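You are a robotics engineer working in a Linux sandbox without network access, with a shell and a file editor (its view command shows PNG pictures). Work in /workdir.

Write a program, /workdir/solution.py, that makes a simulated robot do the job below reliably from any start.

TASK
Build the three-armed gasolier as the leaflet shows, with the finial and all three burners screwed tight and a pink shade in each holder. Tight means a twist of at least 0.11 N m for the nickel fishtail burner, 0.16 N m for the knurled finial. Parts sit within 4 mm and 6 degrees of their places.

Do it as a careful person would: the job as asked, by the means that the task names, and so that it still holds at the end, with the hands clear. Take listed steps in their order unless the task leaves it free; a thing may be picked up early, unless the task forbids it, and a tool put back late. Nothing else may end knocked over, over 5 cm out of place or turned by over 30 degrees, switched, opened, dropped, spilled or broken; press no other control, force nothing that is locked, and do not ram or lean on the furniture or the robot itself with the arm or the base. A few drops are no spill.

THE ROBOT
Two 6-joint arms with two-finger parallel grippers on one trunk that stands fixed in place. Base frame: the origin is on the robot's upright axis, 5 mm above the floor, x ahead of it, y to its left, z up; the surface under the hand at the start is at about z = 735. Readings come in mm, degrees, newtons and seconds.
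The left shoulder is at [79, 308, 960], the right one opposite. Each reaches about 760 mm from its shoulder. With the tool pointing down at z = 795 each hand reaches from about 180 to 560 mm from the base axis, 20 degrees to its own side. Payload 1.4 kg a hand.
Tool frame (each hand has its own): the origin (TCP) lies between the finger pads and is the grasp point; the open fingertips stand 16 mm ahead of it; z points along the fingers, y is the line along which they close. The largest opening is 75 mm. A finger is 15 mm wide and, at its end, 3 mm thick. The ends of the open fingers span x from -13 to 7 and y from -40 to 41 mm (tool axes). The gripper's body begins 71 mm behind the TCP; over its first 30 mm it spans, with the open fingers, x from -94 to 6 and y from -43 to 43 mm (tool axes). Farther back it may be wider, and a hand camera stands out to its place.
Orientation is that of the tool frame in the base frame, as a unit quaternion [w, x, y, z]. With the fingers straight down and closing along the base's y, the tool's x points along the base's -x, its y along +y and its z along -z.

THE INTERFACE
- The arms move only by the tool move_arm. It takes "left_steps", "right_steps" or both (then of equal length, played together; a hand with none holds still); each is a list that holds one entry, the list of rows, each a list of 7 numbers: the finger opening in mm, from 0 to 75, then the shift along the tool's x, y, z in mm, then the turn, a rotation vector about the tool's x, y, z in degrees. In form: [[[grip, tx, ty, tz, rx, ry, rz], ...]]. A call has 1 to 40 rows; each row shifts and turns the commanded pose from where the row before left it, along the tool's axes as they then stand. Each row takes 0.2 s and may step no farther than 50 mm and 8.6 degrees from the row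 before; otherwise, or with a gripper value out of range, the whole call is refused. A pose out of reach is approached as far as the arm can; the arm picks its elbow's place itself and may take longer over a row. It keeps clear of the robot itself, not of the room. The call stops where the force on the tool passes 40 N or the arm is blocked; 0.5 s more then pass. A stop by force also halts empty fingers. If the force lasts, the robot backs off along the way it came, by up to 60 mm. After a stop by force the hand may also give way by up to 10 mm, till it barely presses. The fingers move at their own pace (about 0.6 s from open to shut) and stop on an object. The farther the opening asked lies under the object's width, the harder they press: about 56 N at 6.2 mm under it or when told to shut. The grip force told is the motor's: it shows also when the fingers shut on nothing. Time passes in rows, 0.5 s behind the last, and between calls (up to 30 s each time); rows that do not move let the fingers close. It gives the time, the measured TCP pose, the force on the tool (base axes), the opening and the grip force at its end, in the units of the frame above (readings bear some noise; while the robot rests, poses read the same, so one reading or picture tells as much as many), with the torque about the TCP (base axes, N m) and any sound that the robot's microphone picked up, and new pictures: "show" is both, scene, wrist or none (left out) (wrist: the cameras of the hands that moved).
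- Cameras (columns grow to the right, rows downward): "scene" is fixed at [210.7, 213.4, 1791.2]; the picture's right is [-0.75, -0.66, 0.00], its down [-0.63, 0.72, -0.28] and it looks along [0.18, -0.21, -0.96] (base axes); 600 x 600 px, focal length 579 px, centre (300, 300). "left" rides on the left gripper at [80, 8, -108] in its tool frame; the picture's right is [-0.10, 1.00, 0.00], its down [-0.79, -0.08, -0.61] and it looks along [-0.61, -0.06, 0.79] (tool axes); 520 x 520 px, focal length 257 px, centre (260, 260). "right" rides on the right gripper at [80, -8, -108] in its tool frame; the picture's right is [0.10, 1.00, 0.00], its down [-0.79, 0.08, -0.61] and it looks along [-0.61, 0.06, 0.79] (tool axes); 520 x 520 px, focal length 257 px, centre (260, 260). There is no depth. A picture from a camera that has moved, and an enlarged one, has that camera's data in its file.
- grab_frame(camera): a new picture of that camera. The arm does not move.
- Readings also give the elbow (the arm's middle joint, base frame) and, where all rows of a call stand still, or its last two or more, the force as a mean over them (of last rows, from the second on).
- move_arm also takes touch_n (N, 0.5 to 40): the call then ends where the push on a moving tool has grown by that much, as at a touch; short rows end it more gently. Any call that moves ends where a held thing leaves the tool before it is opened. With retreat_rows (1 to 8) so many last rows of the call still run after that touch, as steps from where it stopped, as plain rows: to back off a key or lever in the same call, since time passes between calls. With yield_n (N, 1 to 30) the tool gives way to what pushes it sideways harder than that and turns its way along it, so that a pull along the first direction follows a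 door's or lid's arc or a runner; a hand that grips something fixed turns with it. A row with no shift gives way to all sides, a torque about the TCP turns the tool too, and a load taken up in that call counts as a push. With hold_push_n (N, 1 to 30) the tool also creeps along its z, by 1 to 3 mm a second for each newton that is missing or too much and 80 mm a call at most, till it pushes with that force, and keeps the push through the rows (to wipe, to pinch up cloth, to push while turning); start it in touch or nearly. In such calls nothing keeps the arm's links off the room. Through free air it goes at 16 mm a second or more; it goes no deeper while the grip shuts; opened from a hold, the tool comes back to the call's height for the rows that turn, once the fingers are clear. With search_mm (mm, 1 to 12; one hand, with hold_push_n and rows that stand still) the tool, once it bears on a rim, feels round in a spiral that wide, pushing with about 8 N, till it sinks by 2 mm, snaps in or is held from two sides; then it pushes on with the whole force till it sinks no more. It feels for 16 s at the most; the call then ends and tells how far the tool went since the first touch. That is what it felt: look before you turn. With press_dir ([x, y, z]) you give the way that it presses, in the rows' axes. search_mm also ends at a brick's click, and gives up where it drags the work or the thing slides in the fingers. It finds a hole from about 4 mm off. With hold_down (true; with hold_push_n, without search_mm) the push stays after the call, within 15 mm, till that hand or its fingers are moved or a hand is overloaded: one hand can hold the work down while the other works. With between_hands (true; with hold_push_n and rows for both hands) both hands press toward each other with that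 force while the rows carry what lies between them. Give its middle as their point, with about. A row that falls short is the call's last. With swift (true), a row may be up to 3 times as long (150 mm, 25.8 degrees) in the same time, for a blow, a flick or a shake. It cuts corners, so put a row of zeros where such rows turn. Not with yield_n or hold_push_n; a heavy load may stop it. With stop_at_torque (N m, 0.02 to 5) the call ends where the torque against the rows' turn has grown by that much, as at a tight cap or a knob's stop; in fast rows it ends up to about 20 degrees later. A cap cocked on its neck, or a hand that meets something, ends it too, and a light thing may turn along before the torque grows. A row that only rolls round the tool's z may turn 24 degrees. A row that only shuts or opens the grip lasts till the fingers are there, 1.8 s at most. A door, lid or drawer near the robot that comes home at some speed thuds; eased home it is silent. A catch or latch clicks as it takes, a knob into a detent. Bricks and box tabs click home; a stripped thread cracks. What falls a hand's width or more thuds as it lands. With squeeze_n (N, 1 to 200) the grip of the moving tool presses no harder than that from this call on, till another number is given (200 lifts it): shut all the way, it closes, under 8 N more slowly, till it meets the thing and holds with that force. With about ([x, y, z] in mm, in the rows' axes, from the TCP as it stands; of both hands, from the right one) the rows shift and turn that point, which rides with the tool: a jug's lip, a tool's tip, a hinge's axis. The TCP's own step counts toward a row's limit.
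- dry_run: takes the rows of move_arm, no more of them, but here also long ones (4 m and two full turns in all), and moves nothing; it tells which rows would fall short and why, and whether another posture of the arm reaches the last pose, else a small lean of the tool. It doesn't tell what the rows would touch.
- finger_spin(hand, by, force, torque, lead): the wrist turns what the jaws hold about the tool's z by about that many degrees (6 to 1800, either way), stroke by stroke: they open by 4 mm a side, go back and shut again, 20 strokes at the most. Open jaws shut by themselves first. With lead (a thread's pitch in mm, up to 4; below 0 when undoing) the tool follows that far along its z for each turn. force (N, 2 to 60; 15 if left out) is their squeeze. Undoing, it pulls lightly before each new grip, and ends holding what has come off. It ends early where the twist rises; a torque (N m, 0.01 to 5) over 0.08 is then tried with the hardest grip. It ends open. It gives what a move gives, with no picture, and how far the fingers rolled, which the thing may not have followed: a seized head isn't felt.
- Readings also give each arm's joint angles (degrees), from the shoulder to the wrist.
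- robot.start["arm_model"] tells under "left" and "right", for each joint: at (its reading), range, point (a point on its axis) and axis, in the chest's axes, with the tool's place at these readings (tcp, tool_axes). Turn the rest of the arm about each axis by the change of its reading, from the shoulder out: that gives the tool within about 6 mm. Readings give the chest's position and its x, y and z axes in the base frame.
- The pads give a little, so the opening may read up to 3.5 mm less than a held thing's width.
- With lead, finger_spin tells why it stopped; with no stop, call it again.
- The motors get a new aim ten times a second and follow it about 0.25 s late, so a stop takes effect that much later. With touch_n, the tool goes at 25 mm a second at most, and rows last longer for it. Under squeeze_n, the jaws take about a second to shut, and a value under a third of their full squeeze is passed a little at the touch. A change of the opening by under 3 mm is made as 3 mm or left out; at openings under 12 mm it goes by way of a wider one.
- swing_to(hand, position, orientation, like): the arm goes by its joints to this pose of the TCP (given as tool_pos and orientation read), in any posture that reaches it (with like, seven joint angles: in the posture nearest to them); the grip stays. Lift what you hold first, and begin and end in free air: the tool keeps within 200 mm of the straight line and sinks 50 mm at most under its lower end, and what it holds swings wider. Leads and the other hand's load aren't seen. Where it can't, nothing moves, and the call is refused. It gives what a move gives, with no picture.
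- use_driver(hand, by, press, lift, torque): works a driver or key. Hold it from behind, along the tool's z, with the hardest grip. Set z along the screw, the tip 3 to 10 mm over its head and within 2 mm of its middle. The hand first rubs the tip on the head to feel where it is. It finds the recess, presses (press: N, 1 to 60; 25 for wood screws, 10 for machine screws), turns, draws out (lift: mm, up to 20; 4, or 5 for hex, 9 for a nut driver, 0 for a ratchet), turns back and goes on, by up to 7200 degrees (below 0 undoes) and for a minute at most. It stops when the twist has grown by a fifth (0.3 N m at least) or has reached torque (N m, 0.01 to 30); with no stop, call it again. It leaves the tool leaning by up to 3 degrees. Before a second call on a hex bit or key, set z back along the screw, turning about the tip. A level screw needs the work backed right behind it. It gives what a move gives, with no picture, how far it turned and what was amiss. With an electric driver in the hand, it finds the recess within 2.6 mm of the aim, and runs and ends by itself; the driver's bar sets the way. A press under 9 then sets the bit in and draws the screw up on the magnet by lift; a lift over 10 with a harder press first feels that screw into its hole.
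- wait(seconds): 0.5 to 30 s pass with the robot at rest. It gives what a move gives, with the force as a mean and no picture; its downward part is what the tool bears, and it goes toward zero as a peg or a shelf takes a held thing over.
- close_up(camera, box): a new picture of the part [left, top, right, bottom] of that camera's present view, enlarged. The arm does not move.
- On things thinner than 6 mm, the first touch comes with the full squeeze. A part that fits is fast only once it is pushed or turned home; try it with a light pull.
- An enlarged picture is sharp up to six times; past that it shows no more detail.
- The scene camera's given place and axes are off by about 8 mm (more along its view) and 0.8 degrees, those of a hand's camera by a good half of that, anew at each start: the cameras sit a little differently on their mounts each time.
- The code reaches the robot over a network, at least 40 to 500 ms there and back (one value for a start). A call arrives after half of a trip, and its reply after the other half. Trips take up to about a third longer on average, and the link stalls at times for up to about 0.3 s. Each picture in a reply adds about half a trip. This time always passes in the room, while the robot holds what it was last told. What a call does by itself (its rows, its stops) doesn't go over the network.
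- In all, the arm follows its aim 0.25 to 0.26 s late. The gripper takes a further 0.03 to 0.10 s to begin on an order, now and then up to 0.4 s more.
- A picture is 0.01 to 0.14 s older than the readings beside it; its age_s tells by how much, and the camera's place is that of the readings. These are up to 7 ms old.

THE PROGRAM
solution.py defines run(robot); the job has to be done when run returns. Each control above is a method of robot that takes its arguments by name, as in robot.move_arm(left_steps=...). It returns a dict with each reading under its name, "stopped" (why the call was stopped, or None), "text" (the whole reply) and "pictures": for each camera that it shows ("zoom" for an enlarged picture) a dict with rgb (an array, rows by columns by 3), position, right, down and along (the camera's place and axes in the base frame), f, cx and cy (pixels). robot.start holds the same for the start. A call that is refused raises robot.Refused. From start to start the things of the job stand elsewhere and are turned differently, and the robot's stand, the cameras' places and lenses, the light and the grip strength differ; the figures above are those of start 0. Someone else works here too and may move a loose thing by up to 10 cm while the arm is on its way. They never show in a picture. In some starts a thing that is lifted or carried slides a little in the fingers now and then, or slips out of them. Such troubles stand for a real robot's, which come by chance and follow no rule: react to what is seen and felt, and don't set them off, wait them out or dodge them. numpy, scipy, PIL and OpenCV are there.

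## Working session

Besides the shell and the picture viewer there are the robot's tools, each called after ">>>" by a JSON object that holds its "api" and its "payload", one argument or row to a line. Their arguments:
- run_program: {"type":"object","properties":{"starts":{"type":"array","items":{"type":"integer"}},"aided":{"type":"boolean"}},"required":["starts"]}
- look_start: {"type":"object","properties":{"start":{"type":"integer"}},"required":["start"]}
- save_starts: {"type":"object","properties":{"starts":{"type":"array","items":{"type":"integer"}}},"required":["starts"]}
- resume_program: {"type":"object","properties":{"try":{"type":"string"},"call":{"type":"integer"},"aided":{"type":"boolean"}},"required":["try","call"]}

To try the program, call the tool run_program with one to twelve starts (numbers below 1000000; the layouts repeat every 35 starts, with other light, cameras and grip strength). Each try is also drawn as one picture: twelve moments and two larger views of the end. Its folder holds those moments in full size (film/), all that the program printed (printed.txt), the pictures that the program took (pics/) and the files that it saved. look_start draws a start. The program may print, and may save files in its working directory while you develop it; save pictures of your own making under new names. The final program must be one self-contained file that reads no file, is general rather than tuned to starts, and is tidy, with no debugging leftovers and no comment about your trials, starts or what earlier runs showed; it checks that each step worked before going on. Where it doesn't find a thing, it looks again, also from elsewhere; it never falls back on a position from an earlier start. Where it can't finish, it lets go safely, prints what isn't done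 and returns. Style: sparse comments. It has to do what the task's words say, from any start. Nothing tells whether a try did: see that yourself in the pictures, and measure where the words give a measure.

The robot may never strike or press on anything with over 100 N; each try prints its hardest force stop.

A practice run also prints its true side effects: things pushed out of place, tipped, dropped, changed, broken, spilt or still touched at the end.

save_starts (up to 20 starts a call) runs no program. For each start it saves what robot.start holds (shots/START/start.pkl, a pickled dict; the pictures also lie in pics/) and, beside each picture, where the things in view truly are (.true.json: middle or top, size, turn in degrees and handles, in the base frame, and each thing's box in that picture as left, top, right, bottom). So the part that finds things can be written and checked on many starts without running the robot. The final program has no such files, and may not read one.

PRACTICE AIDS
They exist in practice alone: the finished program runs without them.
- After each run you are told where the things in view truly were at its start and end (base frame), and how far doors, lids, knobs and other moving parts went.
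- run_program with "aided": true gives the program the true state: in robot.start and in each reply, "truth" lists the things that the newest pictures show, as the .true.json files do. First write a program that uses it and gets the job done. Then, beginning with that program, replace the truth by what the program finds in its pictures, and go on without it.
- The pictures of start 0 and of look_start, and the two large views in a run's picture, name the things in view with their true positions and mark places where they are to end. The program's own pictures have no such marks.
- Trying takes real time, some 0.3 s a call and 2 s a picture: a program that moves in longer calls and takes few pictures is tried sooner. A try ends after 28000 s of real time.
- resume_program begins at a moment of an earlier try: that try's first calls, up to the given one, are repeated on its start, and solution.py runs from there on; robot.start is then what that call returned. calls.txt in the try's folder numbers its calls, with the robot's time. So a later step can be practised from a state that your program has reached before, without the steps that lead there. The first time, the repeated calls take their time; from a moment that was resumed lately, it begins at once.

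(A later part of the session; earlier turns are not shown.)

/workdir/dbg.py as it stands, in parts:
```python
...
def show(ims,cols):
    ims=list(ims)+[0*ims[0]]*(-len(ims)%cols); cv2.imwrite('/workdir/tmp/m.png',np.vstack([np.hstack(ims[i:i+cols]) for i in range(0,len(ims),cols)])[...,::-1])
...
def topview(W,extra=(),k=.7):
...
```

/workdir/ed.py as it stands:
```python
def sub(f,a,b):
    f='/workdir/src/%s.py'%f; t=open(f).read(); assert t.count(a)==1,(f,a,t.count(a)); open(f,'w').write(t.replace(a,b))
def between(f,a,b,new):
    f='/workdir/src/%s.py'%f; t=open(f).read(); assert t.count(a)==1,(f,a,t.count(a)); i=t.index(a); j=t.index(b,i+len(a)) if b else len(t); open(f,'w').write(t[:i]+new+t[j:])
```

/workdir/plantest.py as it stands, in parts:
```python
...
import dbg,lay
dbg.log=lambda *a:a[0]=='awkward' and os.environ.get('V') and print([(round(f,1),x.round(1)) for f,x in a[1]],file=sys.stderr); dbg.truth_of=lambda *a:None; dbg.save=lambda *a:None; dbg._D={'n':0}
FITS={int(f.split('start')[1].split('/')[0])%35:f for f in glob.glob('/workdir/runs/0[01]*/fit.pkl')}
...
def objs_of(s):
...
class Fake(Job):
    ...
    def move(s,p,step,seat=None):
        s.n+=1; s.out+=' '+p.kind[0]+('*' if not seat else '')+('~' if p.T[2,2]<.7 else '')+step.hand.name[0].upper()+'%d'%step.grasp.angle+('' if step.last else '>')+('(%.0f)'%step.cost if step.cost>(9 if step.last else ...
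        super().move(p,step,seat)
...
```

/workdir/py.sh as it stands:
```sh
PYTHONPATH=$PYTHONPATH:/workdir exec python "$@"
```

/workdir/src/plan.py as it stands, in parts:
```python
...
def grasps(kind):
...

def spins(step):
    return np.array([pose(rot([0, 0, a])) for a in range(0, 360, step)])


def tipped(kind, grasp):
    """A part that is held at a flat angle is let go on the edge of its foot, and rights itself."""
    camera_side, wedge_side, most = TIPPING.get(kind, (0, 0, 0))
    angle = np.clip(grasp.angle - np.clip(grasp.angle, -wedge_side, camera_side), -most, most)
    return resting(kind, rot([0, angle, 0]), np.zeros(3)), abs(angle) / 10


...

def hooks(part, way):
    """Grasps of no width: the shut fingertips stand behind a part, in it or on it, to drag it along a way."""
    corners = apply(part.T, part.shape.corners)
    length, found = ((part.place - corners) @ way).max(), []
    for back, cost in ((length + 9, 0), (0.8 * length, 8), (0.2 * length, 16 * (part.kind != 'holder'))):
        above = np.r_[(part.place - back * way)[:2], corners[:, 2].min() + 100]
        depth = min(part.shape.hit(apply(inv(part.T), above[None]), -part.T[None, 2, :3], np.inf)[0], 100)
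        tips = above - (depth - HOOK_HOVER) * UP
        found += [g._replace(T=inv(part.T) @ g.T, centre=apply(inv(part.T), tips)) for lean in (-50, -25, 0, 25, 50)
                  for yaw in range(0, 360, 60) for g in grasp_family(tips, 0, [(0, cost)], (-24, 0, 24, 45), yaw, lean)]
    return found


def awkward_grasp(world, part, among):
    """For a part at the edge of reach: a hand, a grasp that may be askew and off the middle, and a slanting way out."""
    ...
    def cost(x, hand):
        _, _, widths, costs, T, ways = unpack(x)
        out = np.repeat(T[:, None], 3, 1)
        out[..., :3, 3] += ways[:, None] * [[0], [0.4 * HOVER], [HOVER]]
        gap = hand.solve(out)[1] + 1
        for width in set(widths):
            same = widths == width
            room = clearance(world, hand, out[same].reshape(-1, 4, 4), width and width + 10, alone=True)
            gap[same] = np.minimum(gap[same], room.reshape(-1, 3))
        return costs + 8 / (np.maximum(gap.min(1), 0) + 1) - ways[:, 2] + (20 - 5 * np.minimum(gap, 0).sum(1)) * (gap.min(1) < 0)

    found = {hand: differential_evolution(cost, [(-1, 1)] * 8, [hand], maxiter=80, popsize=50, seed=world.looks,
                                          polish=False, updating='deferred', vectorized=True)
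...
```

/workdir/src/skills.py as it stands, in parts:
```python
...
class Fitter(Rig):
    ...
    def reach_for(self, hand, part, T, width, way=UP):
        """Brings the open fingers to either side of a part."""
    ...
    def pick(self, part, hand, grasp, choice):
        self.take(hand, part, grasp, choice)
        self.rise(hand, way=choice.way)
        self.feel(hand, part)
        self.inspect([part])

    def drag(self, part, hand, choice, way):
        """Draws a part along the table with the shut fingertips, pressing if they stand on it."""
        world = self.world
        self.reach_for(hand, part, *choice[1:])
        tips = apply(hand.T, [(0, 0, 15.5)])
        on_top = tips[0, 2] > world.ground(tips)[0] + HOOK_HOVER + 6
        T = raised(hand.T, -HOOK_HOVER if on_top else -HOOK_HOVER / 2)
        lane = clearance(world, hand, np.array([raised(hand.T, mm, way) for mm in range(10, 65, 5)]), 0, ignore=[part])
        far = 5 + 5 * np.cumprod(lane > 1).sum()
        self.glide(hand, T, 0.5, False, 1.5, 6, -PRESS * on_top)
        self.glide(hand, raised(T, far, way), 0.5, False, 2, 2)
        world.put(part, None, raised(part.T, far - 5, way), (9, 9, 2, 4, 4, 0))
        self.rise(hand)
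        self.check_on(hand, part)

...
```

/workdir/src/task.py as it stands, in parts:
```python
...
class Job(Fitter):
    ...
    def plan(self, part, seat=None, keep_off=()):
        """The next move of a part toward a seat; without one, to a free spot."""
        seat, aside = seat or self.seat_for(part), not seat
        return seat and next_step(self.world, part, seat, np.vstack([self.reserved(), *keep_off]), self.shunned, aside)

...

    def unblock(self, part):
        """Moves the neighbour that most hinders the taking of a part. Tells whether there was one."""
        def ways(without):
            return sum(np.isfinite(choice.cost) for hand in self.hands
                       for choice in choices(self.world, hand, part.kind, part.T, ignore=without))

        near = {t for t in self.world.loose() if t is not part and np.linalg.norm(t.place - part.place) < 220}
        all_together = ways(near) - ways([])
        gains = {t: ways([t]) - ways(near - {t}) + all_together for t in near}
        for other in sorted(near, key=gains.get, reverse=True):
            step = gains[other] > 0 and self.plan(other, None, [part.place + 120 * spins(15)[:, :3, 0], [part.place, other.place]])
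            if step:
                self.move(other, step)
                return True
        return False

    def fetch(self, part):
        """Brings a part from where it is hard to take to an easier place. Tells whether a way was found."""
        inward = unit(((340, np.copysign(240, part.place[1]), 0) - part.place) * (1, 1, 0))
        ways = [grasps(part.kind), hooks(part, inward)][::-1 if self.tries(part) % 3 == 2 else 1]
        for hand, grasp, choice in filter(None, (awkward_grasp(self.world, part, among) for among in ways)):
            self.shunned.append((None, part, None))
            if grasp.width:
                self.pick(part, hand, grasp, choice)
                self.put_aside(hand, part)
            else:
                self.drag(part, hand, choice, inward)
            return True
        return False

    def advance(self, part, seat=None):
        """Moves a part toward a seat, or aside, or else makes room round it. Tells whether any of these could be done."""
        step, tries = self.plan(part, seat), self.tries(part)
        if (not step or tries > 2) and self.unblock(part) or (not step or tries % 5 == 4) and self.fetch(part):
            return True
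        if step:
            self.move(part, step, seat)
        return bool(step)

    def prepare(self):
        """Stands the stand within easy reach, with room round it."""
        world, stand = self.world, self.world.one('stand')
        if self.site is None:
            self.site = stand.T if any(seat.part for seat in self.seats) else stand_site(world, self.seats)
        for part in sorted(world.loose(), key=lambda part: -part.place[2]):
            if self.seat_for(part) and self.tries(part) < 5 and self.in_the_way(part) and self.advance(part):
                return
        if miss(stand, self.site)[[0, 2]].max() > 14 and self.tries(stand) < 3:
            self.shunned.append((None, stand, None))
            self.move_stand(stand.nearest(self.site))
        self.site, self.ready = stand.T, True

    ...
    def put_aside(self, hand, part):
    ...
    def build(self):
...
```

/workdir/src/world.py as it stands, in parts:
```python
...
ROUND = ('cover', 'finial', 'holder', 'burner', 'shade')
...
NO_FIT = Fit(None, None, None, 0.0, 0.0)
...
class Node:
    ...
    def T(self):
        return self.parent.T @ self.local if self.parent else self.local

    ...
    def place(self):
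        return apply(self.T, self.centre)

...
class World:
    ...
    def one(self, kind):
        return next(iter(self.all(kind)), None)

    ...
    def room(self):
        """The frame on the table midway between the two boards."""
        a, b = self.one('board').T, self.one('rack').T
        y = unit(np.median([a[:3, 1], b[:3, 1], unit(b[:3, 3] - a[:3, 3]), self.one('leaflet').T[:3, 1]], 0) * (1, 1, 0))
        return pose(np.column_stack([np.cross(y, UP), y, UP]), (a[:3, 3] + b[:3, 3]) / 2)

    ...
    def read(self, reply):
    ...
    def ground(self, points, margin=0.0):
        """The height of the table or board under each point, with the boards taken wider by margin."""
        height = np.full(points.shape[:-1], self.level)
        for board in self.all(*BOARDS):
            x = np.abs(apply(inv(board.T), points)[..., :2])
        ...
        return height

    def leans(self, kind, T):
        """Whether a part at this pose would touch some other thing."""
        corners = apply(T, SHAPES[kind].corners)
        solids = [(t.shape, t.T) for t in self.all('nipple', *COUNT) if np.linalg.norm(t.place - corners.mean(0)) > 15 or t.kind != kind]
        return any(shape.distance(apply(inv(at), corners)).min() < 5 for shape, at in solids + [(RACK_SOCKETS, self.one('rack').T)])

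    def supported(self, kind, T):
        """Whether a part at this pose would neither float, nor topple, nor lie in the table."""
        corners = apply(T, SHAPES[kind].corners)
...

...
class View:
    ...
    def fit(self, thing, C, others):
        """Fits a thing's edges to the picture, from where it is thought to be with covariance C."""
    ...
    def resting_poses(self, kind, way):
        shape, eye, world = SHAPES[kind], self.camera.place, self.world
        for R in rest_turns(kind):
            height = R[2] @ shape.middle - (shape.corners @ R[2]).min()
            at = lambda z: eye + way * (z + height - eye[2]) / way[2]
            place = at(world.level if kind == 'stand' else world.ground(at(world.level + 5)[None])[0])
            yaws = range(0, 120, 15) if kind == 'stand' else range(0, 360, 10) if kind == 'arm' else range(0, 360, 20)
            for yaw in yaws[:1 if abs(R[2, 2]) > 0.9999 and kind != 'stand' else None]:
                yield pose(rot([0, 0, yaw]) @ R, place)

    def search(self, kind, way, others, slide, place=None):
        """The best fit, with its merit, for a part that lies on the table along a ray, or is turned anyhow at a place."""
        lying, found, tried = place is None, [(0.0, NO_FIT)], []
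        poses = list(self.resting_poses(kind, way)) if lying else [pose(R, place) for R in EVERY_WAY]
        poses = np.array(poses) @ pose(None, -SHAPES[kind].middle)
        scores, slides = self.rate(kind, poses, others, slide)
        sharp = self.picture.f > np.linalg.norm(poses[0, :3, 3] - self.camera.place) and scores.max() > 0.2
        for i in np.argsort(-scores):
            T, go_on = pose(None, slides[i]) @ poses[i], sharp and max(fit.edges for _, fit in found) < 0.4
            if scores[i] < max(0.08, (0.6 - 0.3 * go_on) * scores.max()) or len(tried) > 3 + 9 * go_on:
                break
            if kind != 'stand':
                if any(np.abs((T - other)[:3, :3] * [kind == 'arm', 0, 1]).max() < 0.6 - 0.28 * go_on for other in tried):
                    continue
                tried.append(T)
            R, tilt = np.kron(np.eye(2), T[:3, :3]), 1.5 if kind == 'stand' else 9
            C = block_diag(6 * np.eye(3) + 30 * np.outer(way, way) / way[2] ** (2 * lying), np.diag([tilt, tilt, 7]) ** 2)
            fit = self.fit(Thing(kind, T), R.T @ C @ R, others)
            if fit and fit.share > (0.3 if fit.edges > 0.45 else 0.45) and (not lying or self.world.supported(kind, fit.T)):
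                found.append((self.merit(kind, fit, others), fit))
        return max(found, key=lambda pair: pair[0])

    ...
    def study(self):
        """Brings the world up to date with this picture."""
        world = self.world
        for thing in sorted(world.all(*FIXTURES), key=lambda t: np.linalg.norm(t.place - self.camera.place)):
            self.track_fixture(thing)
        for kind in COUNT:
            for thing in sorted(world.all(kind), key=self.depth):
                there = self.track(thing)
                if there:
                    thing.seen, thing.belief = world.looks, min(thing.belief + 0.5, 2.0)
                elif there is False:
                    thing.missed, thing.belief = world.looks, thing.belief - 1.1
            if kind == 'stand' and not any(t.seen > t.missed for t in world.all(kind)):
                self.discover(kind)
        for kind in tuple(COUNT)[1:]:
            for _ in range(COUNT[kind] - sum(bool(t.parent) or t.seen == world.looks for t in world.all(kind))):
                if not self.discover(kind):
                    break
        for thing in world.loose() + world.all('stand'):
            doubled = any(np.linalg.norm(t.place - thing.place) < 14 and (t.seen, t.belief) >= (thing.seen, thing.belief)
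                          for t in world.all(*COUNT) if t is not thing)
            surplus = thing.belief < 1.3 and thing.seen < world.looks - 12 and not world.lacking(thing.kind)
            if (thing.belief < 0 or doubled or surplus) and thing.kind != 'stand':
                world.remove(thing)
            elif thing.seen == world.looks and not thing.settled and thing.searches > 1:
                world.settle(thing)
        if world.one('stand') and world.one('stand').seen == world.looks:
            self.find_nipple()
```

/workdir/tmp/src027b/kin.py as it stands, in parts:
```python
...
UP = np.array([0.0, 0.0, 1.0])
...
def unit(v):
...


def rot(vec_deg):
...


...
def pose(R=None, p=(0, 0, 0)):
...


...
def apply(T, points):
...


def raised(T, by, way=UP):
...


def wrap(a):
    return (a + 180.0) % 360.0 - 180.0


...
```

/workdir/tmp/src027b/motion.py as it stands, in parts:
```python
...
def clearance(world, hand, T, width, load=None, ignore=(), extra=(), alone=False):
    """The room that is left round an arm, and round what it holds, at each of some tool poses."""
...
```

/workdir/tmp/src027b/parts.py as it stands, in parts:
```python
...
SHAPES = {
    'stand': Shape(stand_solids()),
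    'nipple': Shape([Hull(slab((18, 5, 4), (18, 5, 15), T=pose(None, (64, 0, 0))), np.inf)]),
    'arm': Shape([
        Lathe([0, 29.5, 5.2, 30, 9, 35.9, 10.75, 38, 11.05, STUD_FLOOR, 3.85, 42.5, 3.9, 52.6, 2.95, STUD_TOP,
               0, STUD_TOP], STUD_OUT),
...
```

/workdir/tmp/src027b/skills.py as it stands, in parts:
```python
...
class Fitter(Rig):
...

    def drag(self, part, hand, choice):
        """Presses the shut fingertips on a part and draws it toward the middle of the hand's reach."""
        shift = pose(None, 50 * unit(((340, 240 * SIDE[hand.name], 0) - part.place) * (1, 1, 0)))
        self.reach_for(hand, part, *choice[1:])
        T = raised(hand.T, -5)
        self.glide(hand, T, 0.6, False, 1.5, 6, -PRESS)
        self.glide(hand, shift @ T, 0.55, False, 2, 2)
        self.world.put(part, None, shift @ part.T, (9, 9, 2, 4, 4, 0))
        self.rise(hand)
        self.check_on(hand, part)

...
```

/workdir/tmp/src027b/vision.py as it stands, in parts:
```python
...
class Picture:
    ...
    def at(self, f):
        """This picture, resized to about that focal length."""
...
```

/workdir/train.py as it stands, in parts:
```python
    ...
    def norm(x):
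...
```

View /workdir/tmp/m.png

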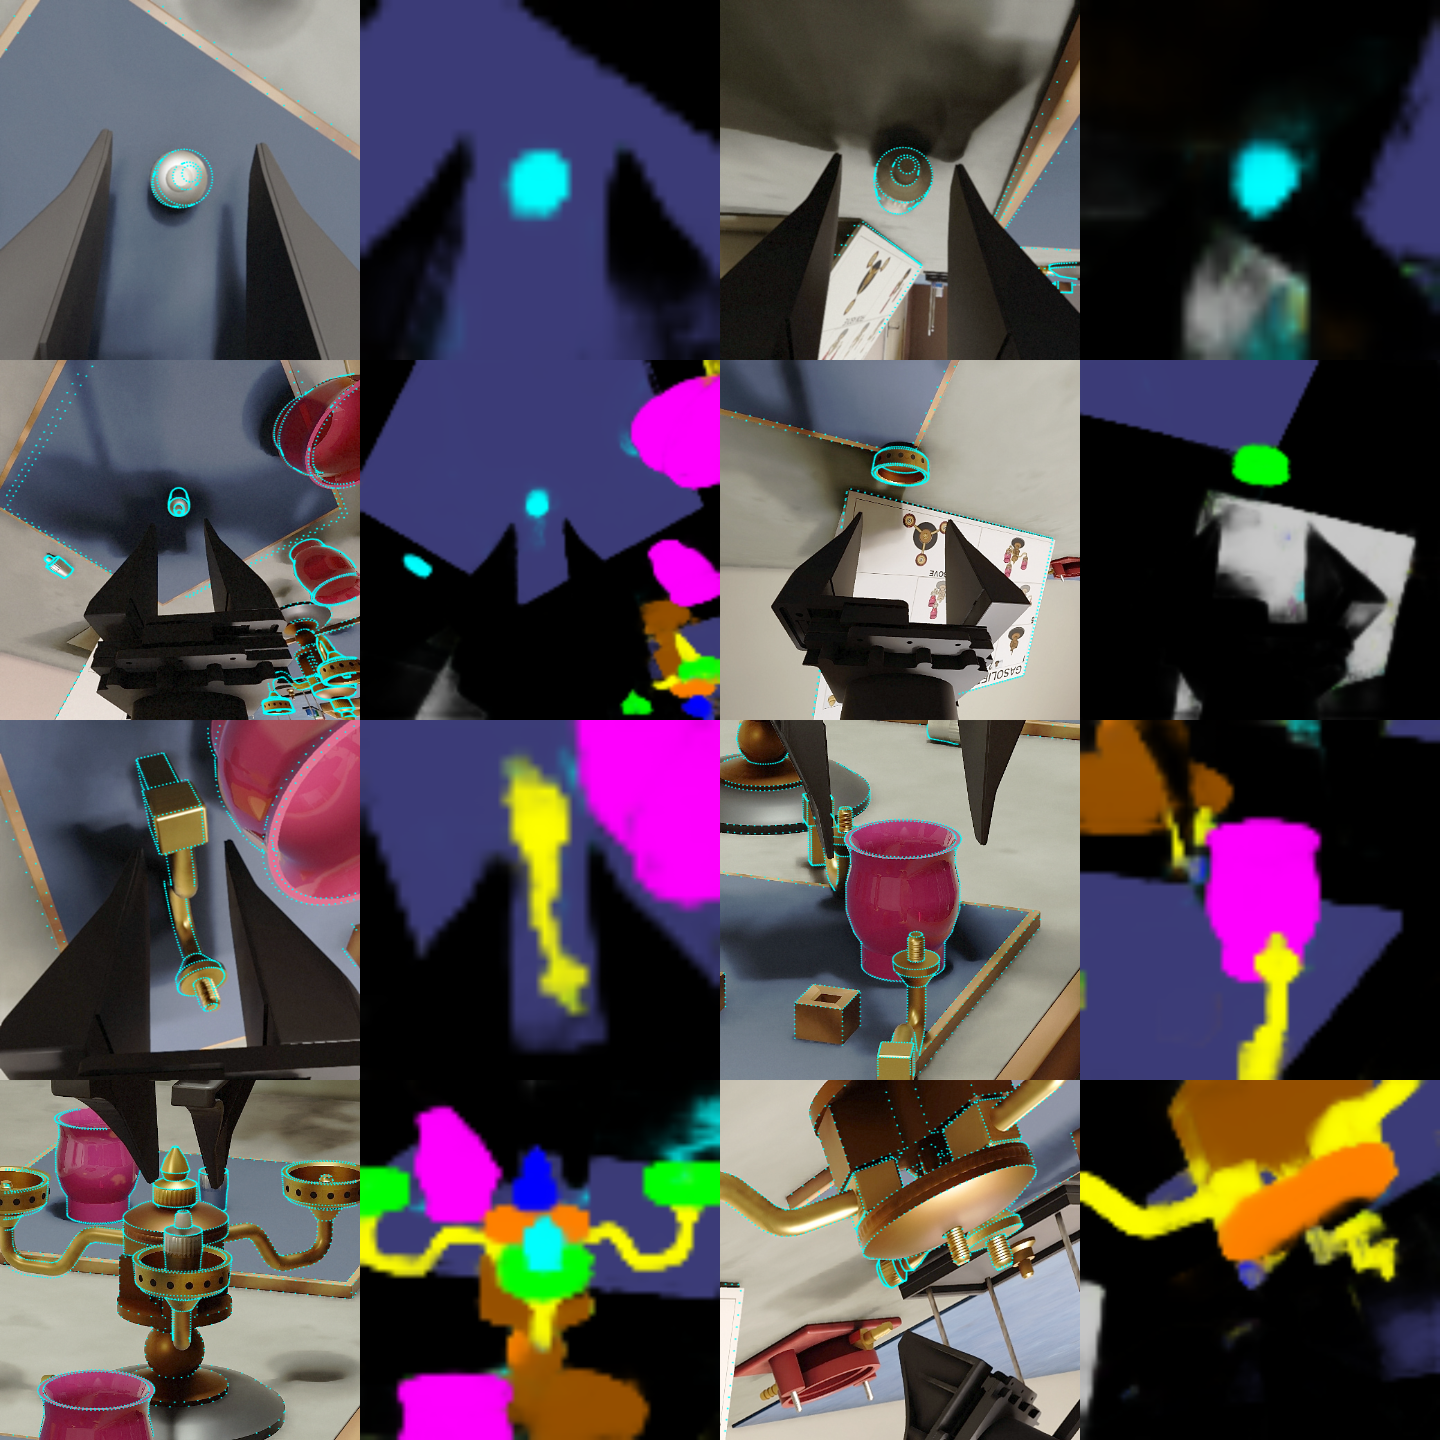

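```bash
cd /workdir && cat > tmp/e.py <<'E'
from ed import *
sub('world','''            for yaw in yaws[:1 if abs(R[2, 2]) > 0.9999 and kind != 'stand' else None]:
                yield pose(rot([0, 0, yaw]) @ R, place)
''','''            uphill = world.uphill(place, shape.radius) * (kind in ROUND)
            for yaw in yaws[:1 if abs(R[2, 2]) > 0.9999 and kind != 'stand' else None]:
                yield pose(rot([0, 0, yaw]) @ R, place)
                if uphill.any():
                    yield pose(rot(18 * np.cross(unit(uphill), UP)) @ rot([0, 0, yaw]) @ R, at(world.level + 6))
''')
sub('world','''    def leans(self, kind, T):''','''    def uphill(self, point, radius):
        """The way up onto a board whose edge is near a point; zero on level ground."""
        ring = spins(30)[:, :3, 0]
        return (self.ground(point + radius * ring) @ ring).round()

    def leans(self, kind, T):''')
sub('world','''            R, tilt = np.kron(np.eye(2), T[:3, :3]), 1.5 if kind == 'stand' else 9
''','''            flat = lying and kind in ROUND and not world.uphill(T[:3, 3], SHAPES[kind].radius).any() and not world.leans(kind, T)
            R, tilt = np.kron(np.eye(2), T[:3, :3]), 1.5 if kind == 'stand' or flat else 9
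''')
sub('world','''        lying, found, tried = place is None, [(0.0, NO_FIT)], []''','''        world, lying, found, tried = self.world, place is None, [(0.0, NO_FIT)], []''')
sub('world','(not lying or self.world.supported(kind, fit.T))','(not lying or world.supported(kind, fit.T))')
t=open('src/plan.py').read(); i=t.index('def spins(step)'); j=t.index('def tipped'); sp=t[i:j]
sub('plan',sp,''); sub('kin','def wrap(a):',sp+'def wrap(a):')
E
sh py.sh tmp/e.py;  timeout 550 python bench2.py 4 027_start188 027_start200 027_start209 | grep -v "arm . NOFIT"
```

```text
027_start188 167 finial 90 NOFIT sc1.7 e0.48 s0.40 True [592.  -7. 753.]
027_start188 536 burner 90 NOFIT sc1.7 e0.30 s0.49 True [473. -39. 751.]
027_start188 637 burner 0 NOFIT sc2.4 e0.59 s0.08 True [ 474. -202.  769.]
027_start200 140 finial 0 NOFIT sc4.1 e0.56 s0.41 True [331. 456. 770.]
027_start200 714 burner 90 NOFIT sc4.0 e0.51 s0.76 True [ 609. -124.  752.]
027_start209 54 burner 0 NOFIT sc2.5 e0.62 s0.52 True [ 410. -219.  762.]
027_start209 166 burner 0 NOFIT sc2.4 e0.63 s0.11 True [ 411. -219.  763.]
027_start209 205 finial 90 113 e0.41 sc1.9
027_start209 313 holder 23 NOFIT sc1.7 e0.42 s0.67 True [ 583. -101.  749.]
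027_start209 324 finial 90 112 e0.35 sc1.7
027_start209 329 finial 90 NOFIT sc1.9 e0.64 s0.37 True [681. 413. 746.]
027_start209 349 burner 90 NOFIT sc2.3 e0.40 s0.34 True [ 514. -383.  744.]
027_start209 556 burner 90 NOFIT sc2.6 e0.34 s0.41 True [ 513. -380.  745.]
('arm', False) [40. 32.  7.] 0.25s
('arm', True) [2. 1. 0.] 0.25s
('burner', False) [23. 19.  3.] 0.09s
('burner', True) [41. 37.  4.] 0.22s
('cover', False) [21. 21.  0.] 0.09s
('finial', False) [9. 8. 1.] 0.17s
('finial', True) [16. 12.  2.] 0.24s
('holder', False) [48. 47.  1.] 0.09s
('shade', False) [112. 112.   0.] 0.26s
('shade', True) [9. 8. 0.] 0.55s
```

```bash
cd /workdir; V=1 timeout 570 python plantest.py 10 15 22 27 2>&1 | cut -c1-400
```

```text
[(np.float64(39.6), array([ 0.8, -1. , -0.1, -0.2,  0. , -0.1, -0.1, -0.2]))]
[(np.float64(4.4), array([-0.3,  0. , -0. , -1. ,  0.1,  0.8,  0. ,  0. ]))]
10 ok n18 t23  a*~L-30>(18) h*R0> STAND167 aL10 aL10 aL50 cL40 f~L70@0/240 hL20 hL-10 hR0 b~R-50> bL0@10/150 bR40@0/240 b~R-40@0/230 sL40 sR50 s~R100> s~R50
[(np.float64(2.5), array([ 0.1,  0.4,  0.5, -0.2,  0.4,  0.7,  0.2,  0. ])), (np.float64(2.5), array([0.2, 0.4, 0.6, 0.6, 0.3, 0.7, 0.1, 0. ]))]
[(np.float64(44.0), array([-0.9,  0.4,  0.2,  0.6, -0.8, -0.9,  0.7, -0.6])), (np.float64(45.5), array([-0. , -0. ,  0.4, -0.6, -0.6, -0.9,  0.2, -0.2]))]
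[(np.float64(5.2), array([-0.1,  0.1,  0.1,  1. ,  0.5, -0. ,  0.2, -0.2])), (np.float64(9.2), array([ 0.1, -0. ,  0.1, -1. ,  0.2, -0.1,  0.9, -0.7]))]
[(np.float64(40.3), array([ 0. , -0.1,  0.6,  0.8, -0.6,  0.8,  0.3, -0.3])), (np.float64(45.7), array([ 0. ,  0. ,  0.4,  0.7, -0.6, -1. ,  0.4, -0.3]))]
[(np.float64(5.5), array([-0.2, -0.1, -0. ,  0.9, -0.4, -0.1,  0.2, -0.1])), (np.float64(10.5), array([ 0.7, -0.1, -0.5, -0.9,  0.7,  0.2,  0.1, -0. ]))]
[(np.float64(5.9), array([-0.2, -0.1, -0. ,  0.8, -0.3, -0.8,  0.6, -0.3])), (np.float64(9.2), array([ 0.8, -0. ,  0.2, -0.9, -0.1,  0.1,  0.1, -0. ]))]
[(np.float64(40.5), array([-0. ,  0. ,  0.5, -0.5, -0.7, -1. ,  0.4, -0.8])), (np.float64(48.5), array([-1. ,  0.6,  0.6, -0.6, -0.4, -1. ,  0.2, -0.1]))]
[(np.float64(5.3), array([-0.1,  0.1,  0.1,  1. ,  0.5, -0.2,  0.3, -0.2])), (np.float64(9.4), array([ 0.8, -0.2,  0.2, -1. , -0.1,  0. ,  0.2, -0.2]))]
[(np.float64(46.4), array([ 0. ,  0.4, -0.1,  0.5,  0.3,  1. ,  0.4, -0.4])), (np.float64(45.6), array([-0. ,  0. ,  0.5, -0.5, -0.5, -1. ,  0.2, -0.2]))]
[(np.float64(10.4), array([ 0.7, -0.1, -0.6,  0.2,  0.6,  0.1,  0.2,  0. ])), (np.float64(9.2), array([ 0.8, -0. ,  0.2, -1. , -0.1,  0.2,  0.1, -0.1]))]
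[(np.float64(52.7), array([-0. ,  0.8, -0.4, -0.4,  0.4, -0.8,  0.4, -1. ])), (np.float64(85.2), array([ 0.8, -1. ,  0.6, -0.6,  0.3,  0.1,  0.2, -0.1]))]
[(np.float64(20.4), array([ 0.4, -1. , -0.9, -0.6, -0.7, -0.5,  0.1,  0.7])), (np.float64(12.3), array([ 0.9, -0. ,  0.9, -0.1, -0.4,  0.5,  0.2,  0.1]))]
[(np.float64(52.7), array([ 0. ,  0.8, -0.1,  0.7,  0.6,  1. ,  0.5, -0.9])), (np.float64(95.3), array([ 0. ,  0.6,  0. ,  0.4, -0.8, -0.9,  0.3, -0.9]))]
[(np.float64(40.3), array([ 0.6, -0.2,  0.4,  0.3,  0.9,  0.8,  0.1,  0.7])), (np.float64(12.5), array([ 0.9,  0.1,  0.9,  0.1, -0.2, -0.1,  0.2, -0. ]))]
[(np.float64(47.1), array([ 0.9, -0.6,  0.9, -0.2, -0.7, -0.6,  0.2,  0.3])), (np.float64(10.2), array([ 0.8,  0. ,  0.2,  0.1,  0.3, -0.4,  0.1, -0.1]))]
[(np.float64(54.4), array([-0. ,  0.7, -0.1, -0.6,  0.6,  1. ,  0.4, -0.9])), (np.float64(97.1), array([ 0. ,  0.3,  0.4,  0.5, -0.5, -1. ,  0.4, -0.8]))]
[(np.float64(51.5), array([ 0.6,  0.3, -0.3,  0.8, -0.6,  0.7,  0.1, -0. ])), (np.float64(15.1), array([ 0.8, -0.5, -0.5, -0.2, -0.9, -0.5,  0.1,  0.1]))]
[(np.float64(59.1), array([-0. , -0.3,  0.1, -0.5, -0.2,  0.9,  0.5, -1. ])), (np.float64(86.4), array([ 0.8, -0.5,  0.5, -0.5,  0.4,  0.1,  0.2, -0.2]))]
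[(np.float64(44.6), array([ 0.6, -0.6, -0.1, -0.6, -0.7, -0.8,  0.1,  0.1])), (np.float64(10.2), array([ 0.8, -0.1,  0.2,  0.1,  0.3, -0.1,  0.1, -0. ]))]
[(np.float64(57.7), array([ 0. , -0.2,  0.3,  0.8, -0.1, -0.9,  0.5, -0.9])), (np.float64(93.7), array([ 0.8, -0.2,  0.7, -0.7,  0.1,  0.1,  0.2, -0.1]))]
[(np.float64(45.7), array([ 0.8, -0.6, -0.2,  0.8, -0.6,  0.4,  0.1, -0. ])), (np.float64(10.2), array([ 0.8, -0.1,  0.2,  0.1,  0.3,  0. ,  0.1, -0. ]))]
[(np.float64(42.1), array([ 0.6, -0.5,  0.4, -0.2,  0.6, -0.3,  0.1,  0.9])), (np.float64(15.2), array([ 0.8, -0.4, -0.5, -0.3, -1. ,  0.3,  0.1, -0.1]))]
[(np.float64(59.0), array([-0. ,  0. ,  0.2, -0.4, -0.1,  0.9,  0.5, -0.7])), (np.float64(84.1), array([ 0.8, -0.8,  0.5, -0.6,  0.4,  0.1,  0.2, -0.1]))]
[(np.float64(44.4), array([ 0.6, -0.6, -0.1, -0.6, -0.7, -1. ,  0.1, -0.1])), (np.float64(15.1), array([ 0.8, -0.4, -0.5, -0.2, -0.9,  0.5,  0.1, -0. ]))]
[(np.float64(57.9), array([-0. ,  0. ,  0.3, -0.4, -0. ,  0.9,  0.5, -1. ])), (np.float64(85.0), array([ 0.8, -0.6,  0.6, -0.6,  0.3,  0.1,  0.2, -0.1]))]
[(np.float64(47.1), array([ 0.4, -1. , -1. ,  0.8,  0. , -0.6,  0.1, -0.1])), (np.float64(11.9), array([ 0.9, -0.1,  0.9, -0. , -0.4, -0.1,  0.1, -0. ]))]
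[(np.float64(51.6), array([ 0.6, -0.4,  0.1,  0.7,  0.1,  0.1,  0.2,  0.3])), (np.float64(10.4), array([ 0.8, -0.2,  0.2,  0.1,  0.3,  0.8,  0.1,  0.1]))]
[(np.float64(52.7), array([ 0. ,  0.8, -0.3,  0.8,  0.5, -0.8,  0.5, -0.9])), (np.float64(92.5), array([ 0.8, -0.9,  0.4,  0.6,  0.4,  0.1,  0.2, -0. ]))]
[(np.float64(45.2), array([ 0.6, -0.5, -0.1, -0.6, -0.7, -0.4,  0.2,  0.1])), (np.float64(11.5), array([ 0.8,  0.2,  0.2,  0.3,  0.4, -0.2,  0. , -0.3]))]
[(np.float64(53.0), array([ 0. ,  0.8, -0.3,  0.8,  0.5, -0.8,  0.6, -0.9])), (np.float64(148.4), array([ 0.1,  0.6,  0.2,  0.7, -1. , -0.9,  0.3,  0.6]))]
[(np.float64(44.2), array([ 0.6, -0.5, -0.1, -0.6, -0.7,  0.3,  0.1, -0. ])), (np.float64(10.3), array([ 0.8,  0. ,  0.2,  0.1,  0.3, -0.4,  0.1, -0.1]))]
```

```bash
cd /workdir && cat > tmp/a.py <<'E'
from plantest import *
_c=dbg.clearance
def c(W,h,T,w,*a,**k):
    r=_c(W,h,T,w,*a,**k)
    if len(T)==11 and w==0:
        print(r,[(t.kind,t.place.round(),_c(W,h,T,w,ignore=k['ignore']+[t]).min()) for t in W.things if np.linalg.norm(t.place-h.place)<200]); show([topview(W)],1); sys.exit()
    return r
dbg.clearance=c
g=Fake(objs_of(15)); g.build()
E
timeout 300 sh py.sh tmp/a.py; cat tmp/label.txt
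```

```text
[ -3.12  -6.04  -8.38 -10.41 -12.55 -12.53 -12.64 -12.   -10.74  -8.92 -13.8 ] [('shade', array([260., 121., 767.]), np.float64(-13.7985281526947)), ('burner', array([182., 101., 742.]), np.float64(-13.7985281526947)), ('burner', array([268., -87., 744.]), np.float64(-13.7985281526947))]
027_start200 796 670 [2795.  224. 7255.    0.]
027_start190 455 358 [1724.  120. 3646.    0.]
027_start178 501 389 [2191.  165. 3157.    0.]
027_start185 602 452 [2292.  184. 4488.    0.]
027_start188 588 455 [2186.  190. 4373.    0.]
027_start199 518 412 [2385.  190. 3795.    0.]
027_start202 421 324 [1691.  103. 2941.    0.]
```

View /workdir/tmp/m.png

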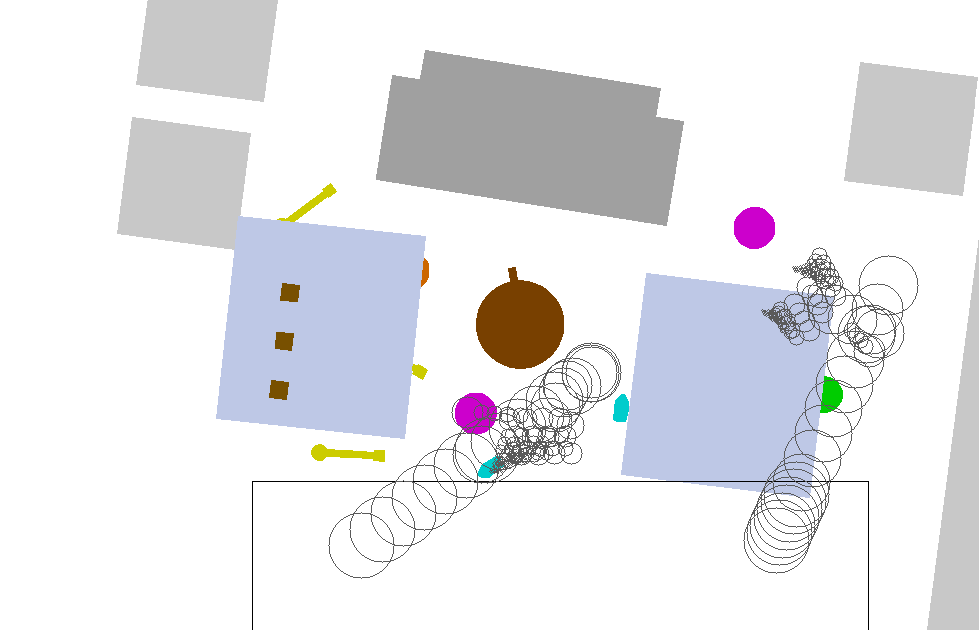

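```bash
cd /workdir && cat > tmp/e.py <<'E'
from ed import *
sub('plan','''            gap[same] = np.minimum(gap[same], room.reshape(-1, 3))
''','''            gap[same] = np.minimum(gap[same], room.reshape(-1, 3))
        for mm in () if widths.any() else (18, 36):
            gap[:, 0] = np.minimum(gap[:, 0], clearance(world, hand, raised(T, mm, inward(part)), 0, ignore=[part], alone=True) - 4)
''')
sub('plan','''def hooks(part, way):
    """Grasps of no width: the shut fingertips stand behind a part, in it or on it, to drag it along a way."""
    corners = apply(part.T, part.shape.corners)
''','''def inward(part):
    return unit(((360, np.copysign(220, part.place[1]), 0) - part.place) * (1, 1, 0))


def hooks(part):
    """Grasps of no width: the shut fingertips stand behind a part, in it or on it, to drag it inward."""
    corners, way = apply(part.T, part.shape.corners), inward(part)
''')
sub('task','''        inward = unit(((340, np.copysign(240, part.place[1]), 0) - part.place) * (1, 1, 0))
''','')
sub('task','hooks(part, inward)','hooks(part)'); sub('task','choice, inward)','choice)')
sub('skills','def drag(self, part, hand, choice, way):','def drag(self, part, hand, choice):')
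sub('skills','''        world = self.world
        self.reach_for(hand, part, *choice[1:])
        tips =''','''        world, way = self.world, inward(part)
        self.reach_for(hand, part, *choice[1:])
        tips =''')
sub('skills',"for mm in range(10, 65, 5)]), 0, ignore=[part])","for mm in range(10, 65, 5)]), 0, ignore=[part], alone=True)")
sub('skills',"lane > 1","lane > 2")
E
sh py.sh tmp/e.py; sed -i 's/print(\[(round(f,1),x.round(1)) for f,x in a\[1\]\],file=sys.stderr)/print([int(f) for f,x in a[1]],end=" ",file=sys.stderr)/' plantest.py;  V=1 timeout 570 python plantest.py 15 22 27 2>&1 | cut -c1-400
```

```text
(no output)
```

```bash
cd /workdir && cat tmp/label.txt | tail -1; (V=1 timeout 200 python plantest.py 15 > tmp/o.txt 2>&1; cat tmp/o.txt); cat > tmp/a.py <<'E'
from plantest import *
dbg.log=lambda *a:a[0]=='awkward' and print([int(f) for f,x in a[1]],flush=True)
_c=dbg.clearance
def c(W,h,T,w,*a,**k):
    r=_c(W,h,T,w,*a,**k)
    if len(T)==11 and w==0: print(r,h.name,h.T[:3,2],k['ignore'][0].place,flush=True)
    return r
dbg.clearance=c
g=Fake(objs_of(15)); g.build()
E
timeout 150 python -u -c "exec(open('tmp/a.py').read())"
```

```text
027_start209 442 325 [1863.  165. 2634.    0.]
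[2, 2]
[43, 45]
[64, 73]
[52, 86]
[85, 83]
[55, 85]
```

```bash
cd /workdir && cat > tmp/e.py <<'E'
from ed import *
sub('task','''    def unblock(self, part):
        """Moves the neighbour that most hinders the taking of a part. Tells whether there was one."""''','''    def unblock(self, part, within=0):
        """Moves a neighbour that hinders the taking of a part, or is within so many mm. Tells whether there was one."""''')
sub('task','''        gains = {t: ways([t]) - ways(near - {t}) + all_together for t in near}
''','''        gains = {t: ways([t]) - ways(near - {t}) + all_together + max(within - np.linalg.norm(t.place - part.place), 0)
                 for t in near}
''')
sub('task','''        for hand, grasp, choice in filter(None, (awkward_grasp(self.world, part, among) for among in ways)):
            self.shunned.append((None, part, None))
''','''        self.shunned.append((None, part, None))
        for hand, grasp, choice in filter(None, (awkward_grasp(self.world, part, among) for among in ways)):
''')
sub('task','''        return bool(step)
''','''        return bool(step) or self.unblock(part, 150)
''')
E
sh py.sh tmp/e.py; timeout 550 python -u -c "exec(open('tmp/a.py').read()); print(g.out)"
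```

```text
[2, 2]
[43, 45]
[64, 73]
[6, 8]
 s*L0> STAND34 aL0 aL-20(10) aL40(10) cL10 f~L-50@0/230 hL20 hR-10 hR-30 b~L0>(15) b~L60@0/230 b~L70@0/240 bR0@0/230 sL-10 sR-10 sR-10
```

```bash
cd /workdir && cat > tmp/e.py <<'E'
from ed import *
between('task','    def fetch(self, part):','    def prepare(self):','''    def fetch(self, part, among):
        """Brings a part from where it is hard to take to an easier place. Tells whether a way was found."""
        hand, grasp, choice = awkward_grasp(self.world, part, among) or (None, None, None)
        if hand and grasp.width:
            self.pick(part, hand, grasp, choice)
            self.put_aside(hand, part)
        elif hand:
            self.drag(part, hand, choice)
        return bool(hand)

    def advance(self, part, seat=None):
        """Moves a part toward a seat, or aside, or else makes room round it. Tells whether any of these could be done."""
        step, tries = self.plan(part, seat), self.tries(part)
        if (not step or tries > 2) and self.unblock(part):
            return True
        if not step or tries % 5 == 4:
            self.shunned.append((None, part, None))
            if (tries % 3 != 2 and self.fetch(part, grasps(part.kind)) or self.unblock(part, 150)
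                    or not step and self.fetch(part, hooks(part))):
                return True
        if step:
            self.move(part, step, seat)
        return bool(step)

''')
E
sh py.sh tmp/e.py; (V=1 timeout 560 python plantest.py 15 22 27 8 31 > tmp/o1.txt 2>&1 &  V=1 timeout 560 python plantest.py 2 5 7 9 14 17 > tmp/o2.txt 2>&1; wait); cat tmp/o1.txt tmp/o2.txt
```

```text
15 ok n16 t71  s*L0> STAND34 aL0 aL-20(10) aL40(10) cL10 f~L-50@0/230 hL20 hR-10 hR-30 b~L0>(15) b~L60@0/230 b~L70@0/240 bR0@0/230 sL-10 sR-10 sR-10
22 ok n17 t20  h*L0> STAND41 aL0 aR10(9) aL-10(10) cL30 f~L-100> f~L70@0/230 hL0 hR40 hR0 b~L70@10/230 bR0@0/240 s*R0> b~R70(10)@0/230 sR40 sR10 sR10
27 ok n16 t11  f*~L-50> STAND58 aL0(9) aL-10 aL0(9) cL-20 fL0@0/230 hL0 hL0 hR40 b~R-100> b~L70@0/230 bL0@0/230 b~R70(10)@0/240 sL20 sL60 sR40
8 ok n17 t16  f*~L100> b*~R-50> b*~L-90> STAND86 aL0 aL10 aL40(11) cL30 f~L70@0/230 hL0 hL50 hR30 b~L70(13)@0/230 bL0@0/240 bL20@0/240 sL20 sL30 sR40
31 ok n19 t21  s*~L-50> h*L0> STAND21 aL0 aL10(9) aR-10>(18) aR20(11) cL0 f~L-90> f~L60@0/230 hL0 hL0 hR50 b~L0>(18) b~L70@0/240 bR30@0/240 b~R-40@0/230 sL30 sL-10 sR40 1x no room to leave the arm.
[2, 2] [43, 45] [6, 8] 2 ok n16 t11  b*~L90> STAND53 aL0(9) aL20 aL10>(16) aL0 cL0 f~L70@0/230 hL50 hL20 hR30 b~L60@0/230 b~L-50(11)@0/240 bL-10@0/230 s~L-50 sL0 sR30
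5 ok n17 t13  a*L10> c*L0> STAND137 aL-10 aL-10(9) aL10 cL0 f~L90> f~L60@0/230 hL0 hL0 hL0 b~R70(11)@0/240 bL30@0/240 b~R60(10)@0/240 s~L-50 sL30 sR30
7 ok n16 t14  STAND17 aL0 aL0(9) aL0 cL0 f~L0>(18) f~L60@0/230 hL-20 hL-30 hR-20 b~L-40(9)@0/230 bL0@0/240 b~L-110> b~L-40@0/240 sL-10 sR30 sR20
9 ok n18 t16  c*L-10> c*L10> STAND64 aL10(9) aL20 aL40(10) cL10 f~L-40@0/230 hL0 hL0 hR30 b~L-90> bL0@10/220 b~L60@0/240 b~R70@0/230 sL-20 s~R100> s~L-40 sR40
14 ok n20 t21  s*~R-60> h*L0> STAND80 aL-10 aL10 aL50>(18) aL0 cL0 f~L-50@0/230 hL0 hL-10 hR-20 b~R-70> b~R70@0/230 bL0@0/240 b~R-100> b~L70@0/230 sR40 sR-20 s~R100> s~R50
17 ok n15 t8  STAND52 aL0 aL0(9) aL0(9) cL0 f~L70@0/230 hL0 hL60 hR30 b~R70(10)@0/230 bL30@0/240 b~R70@0/240 sR30> sL10 sL20 sR30
```

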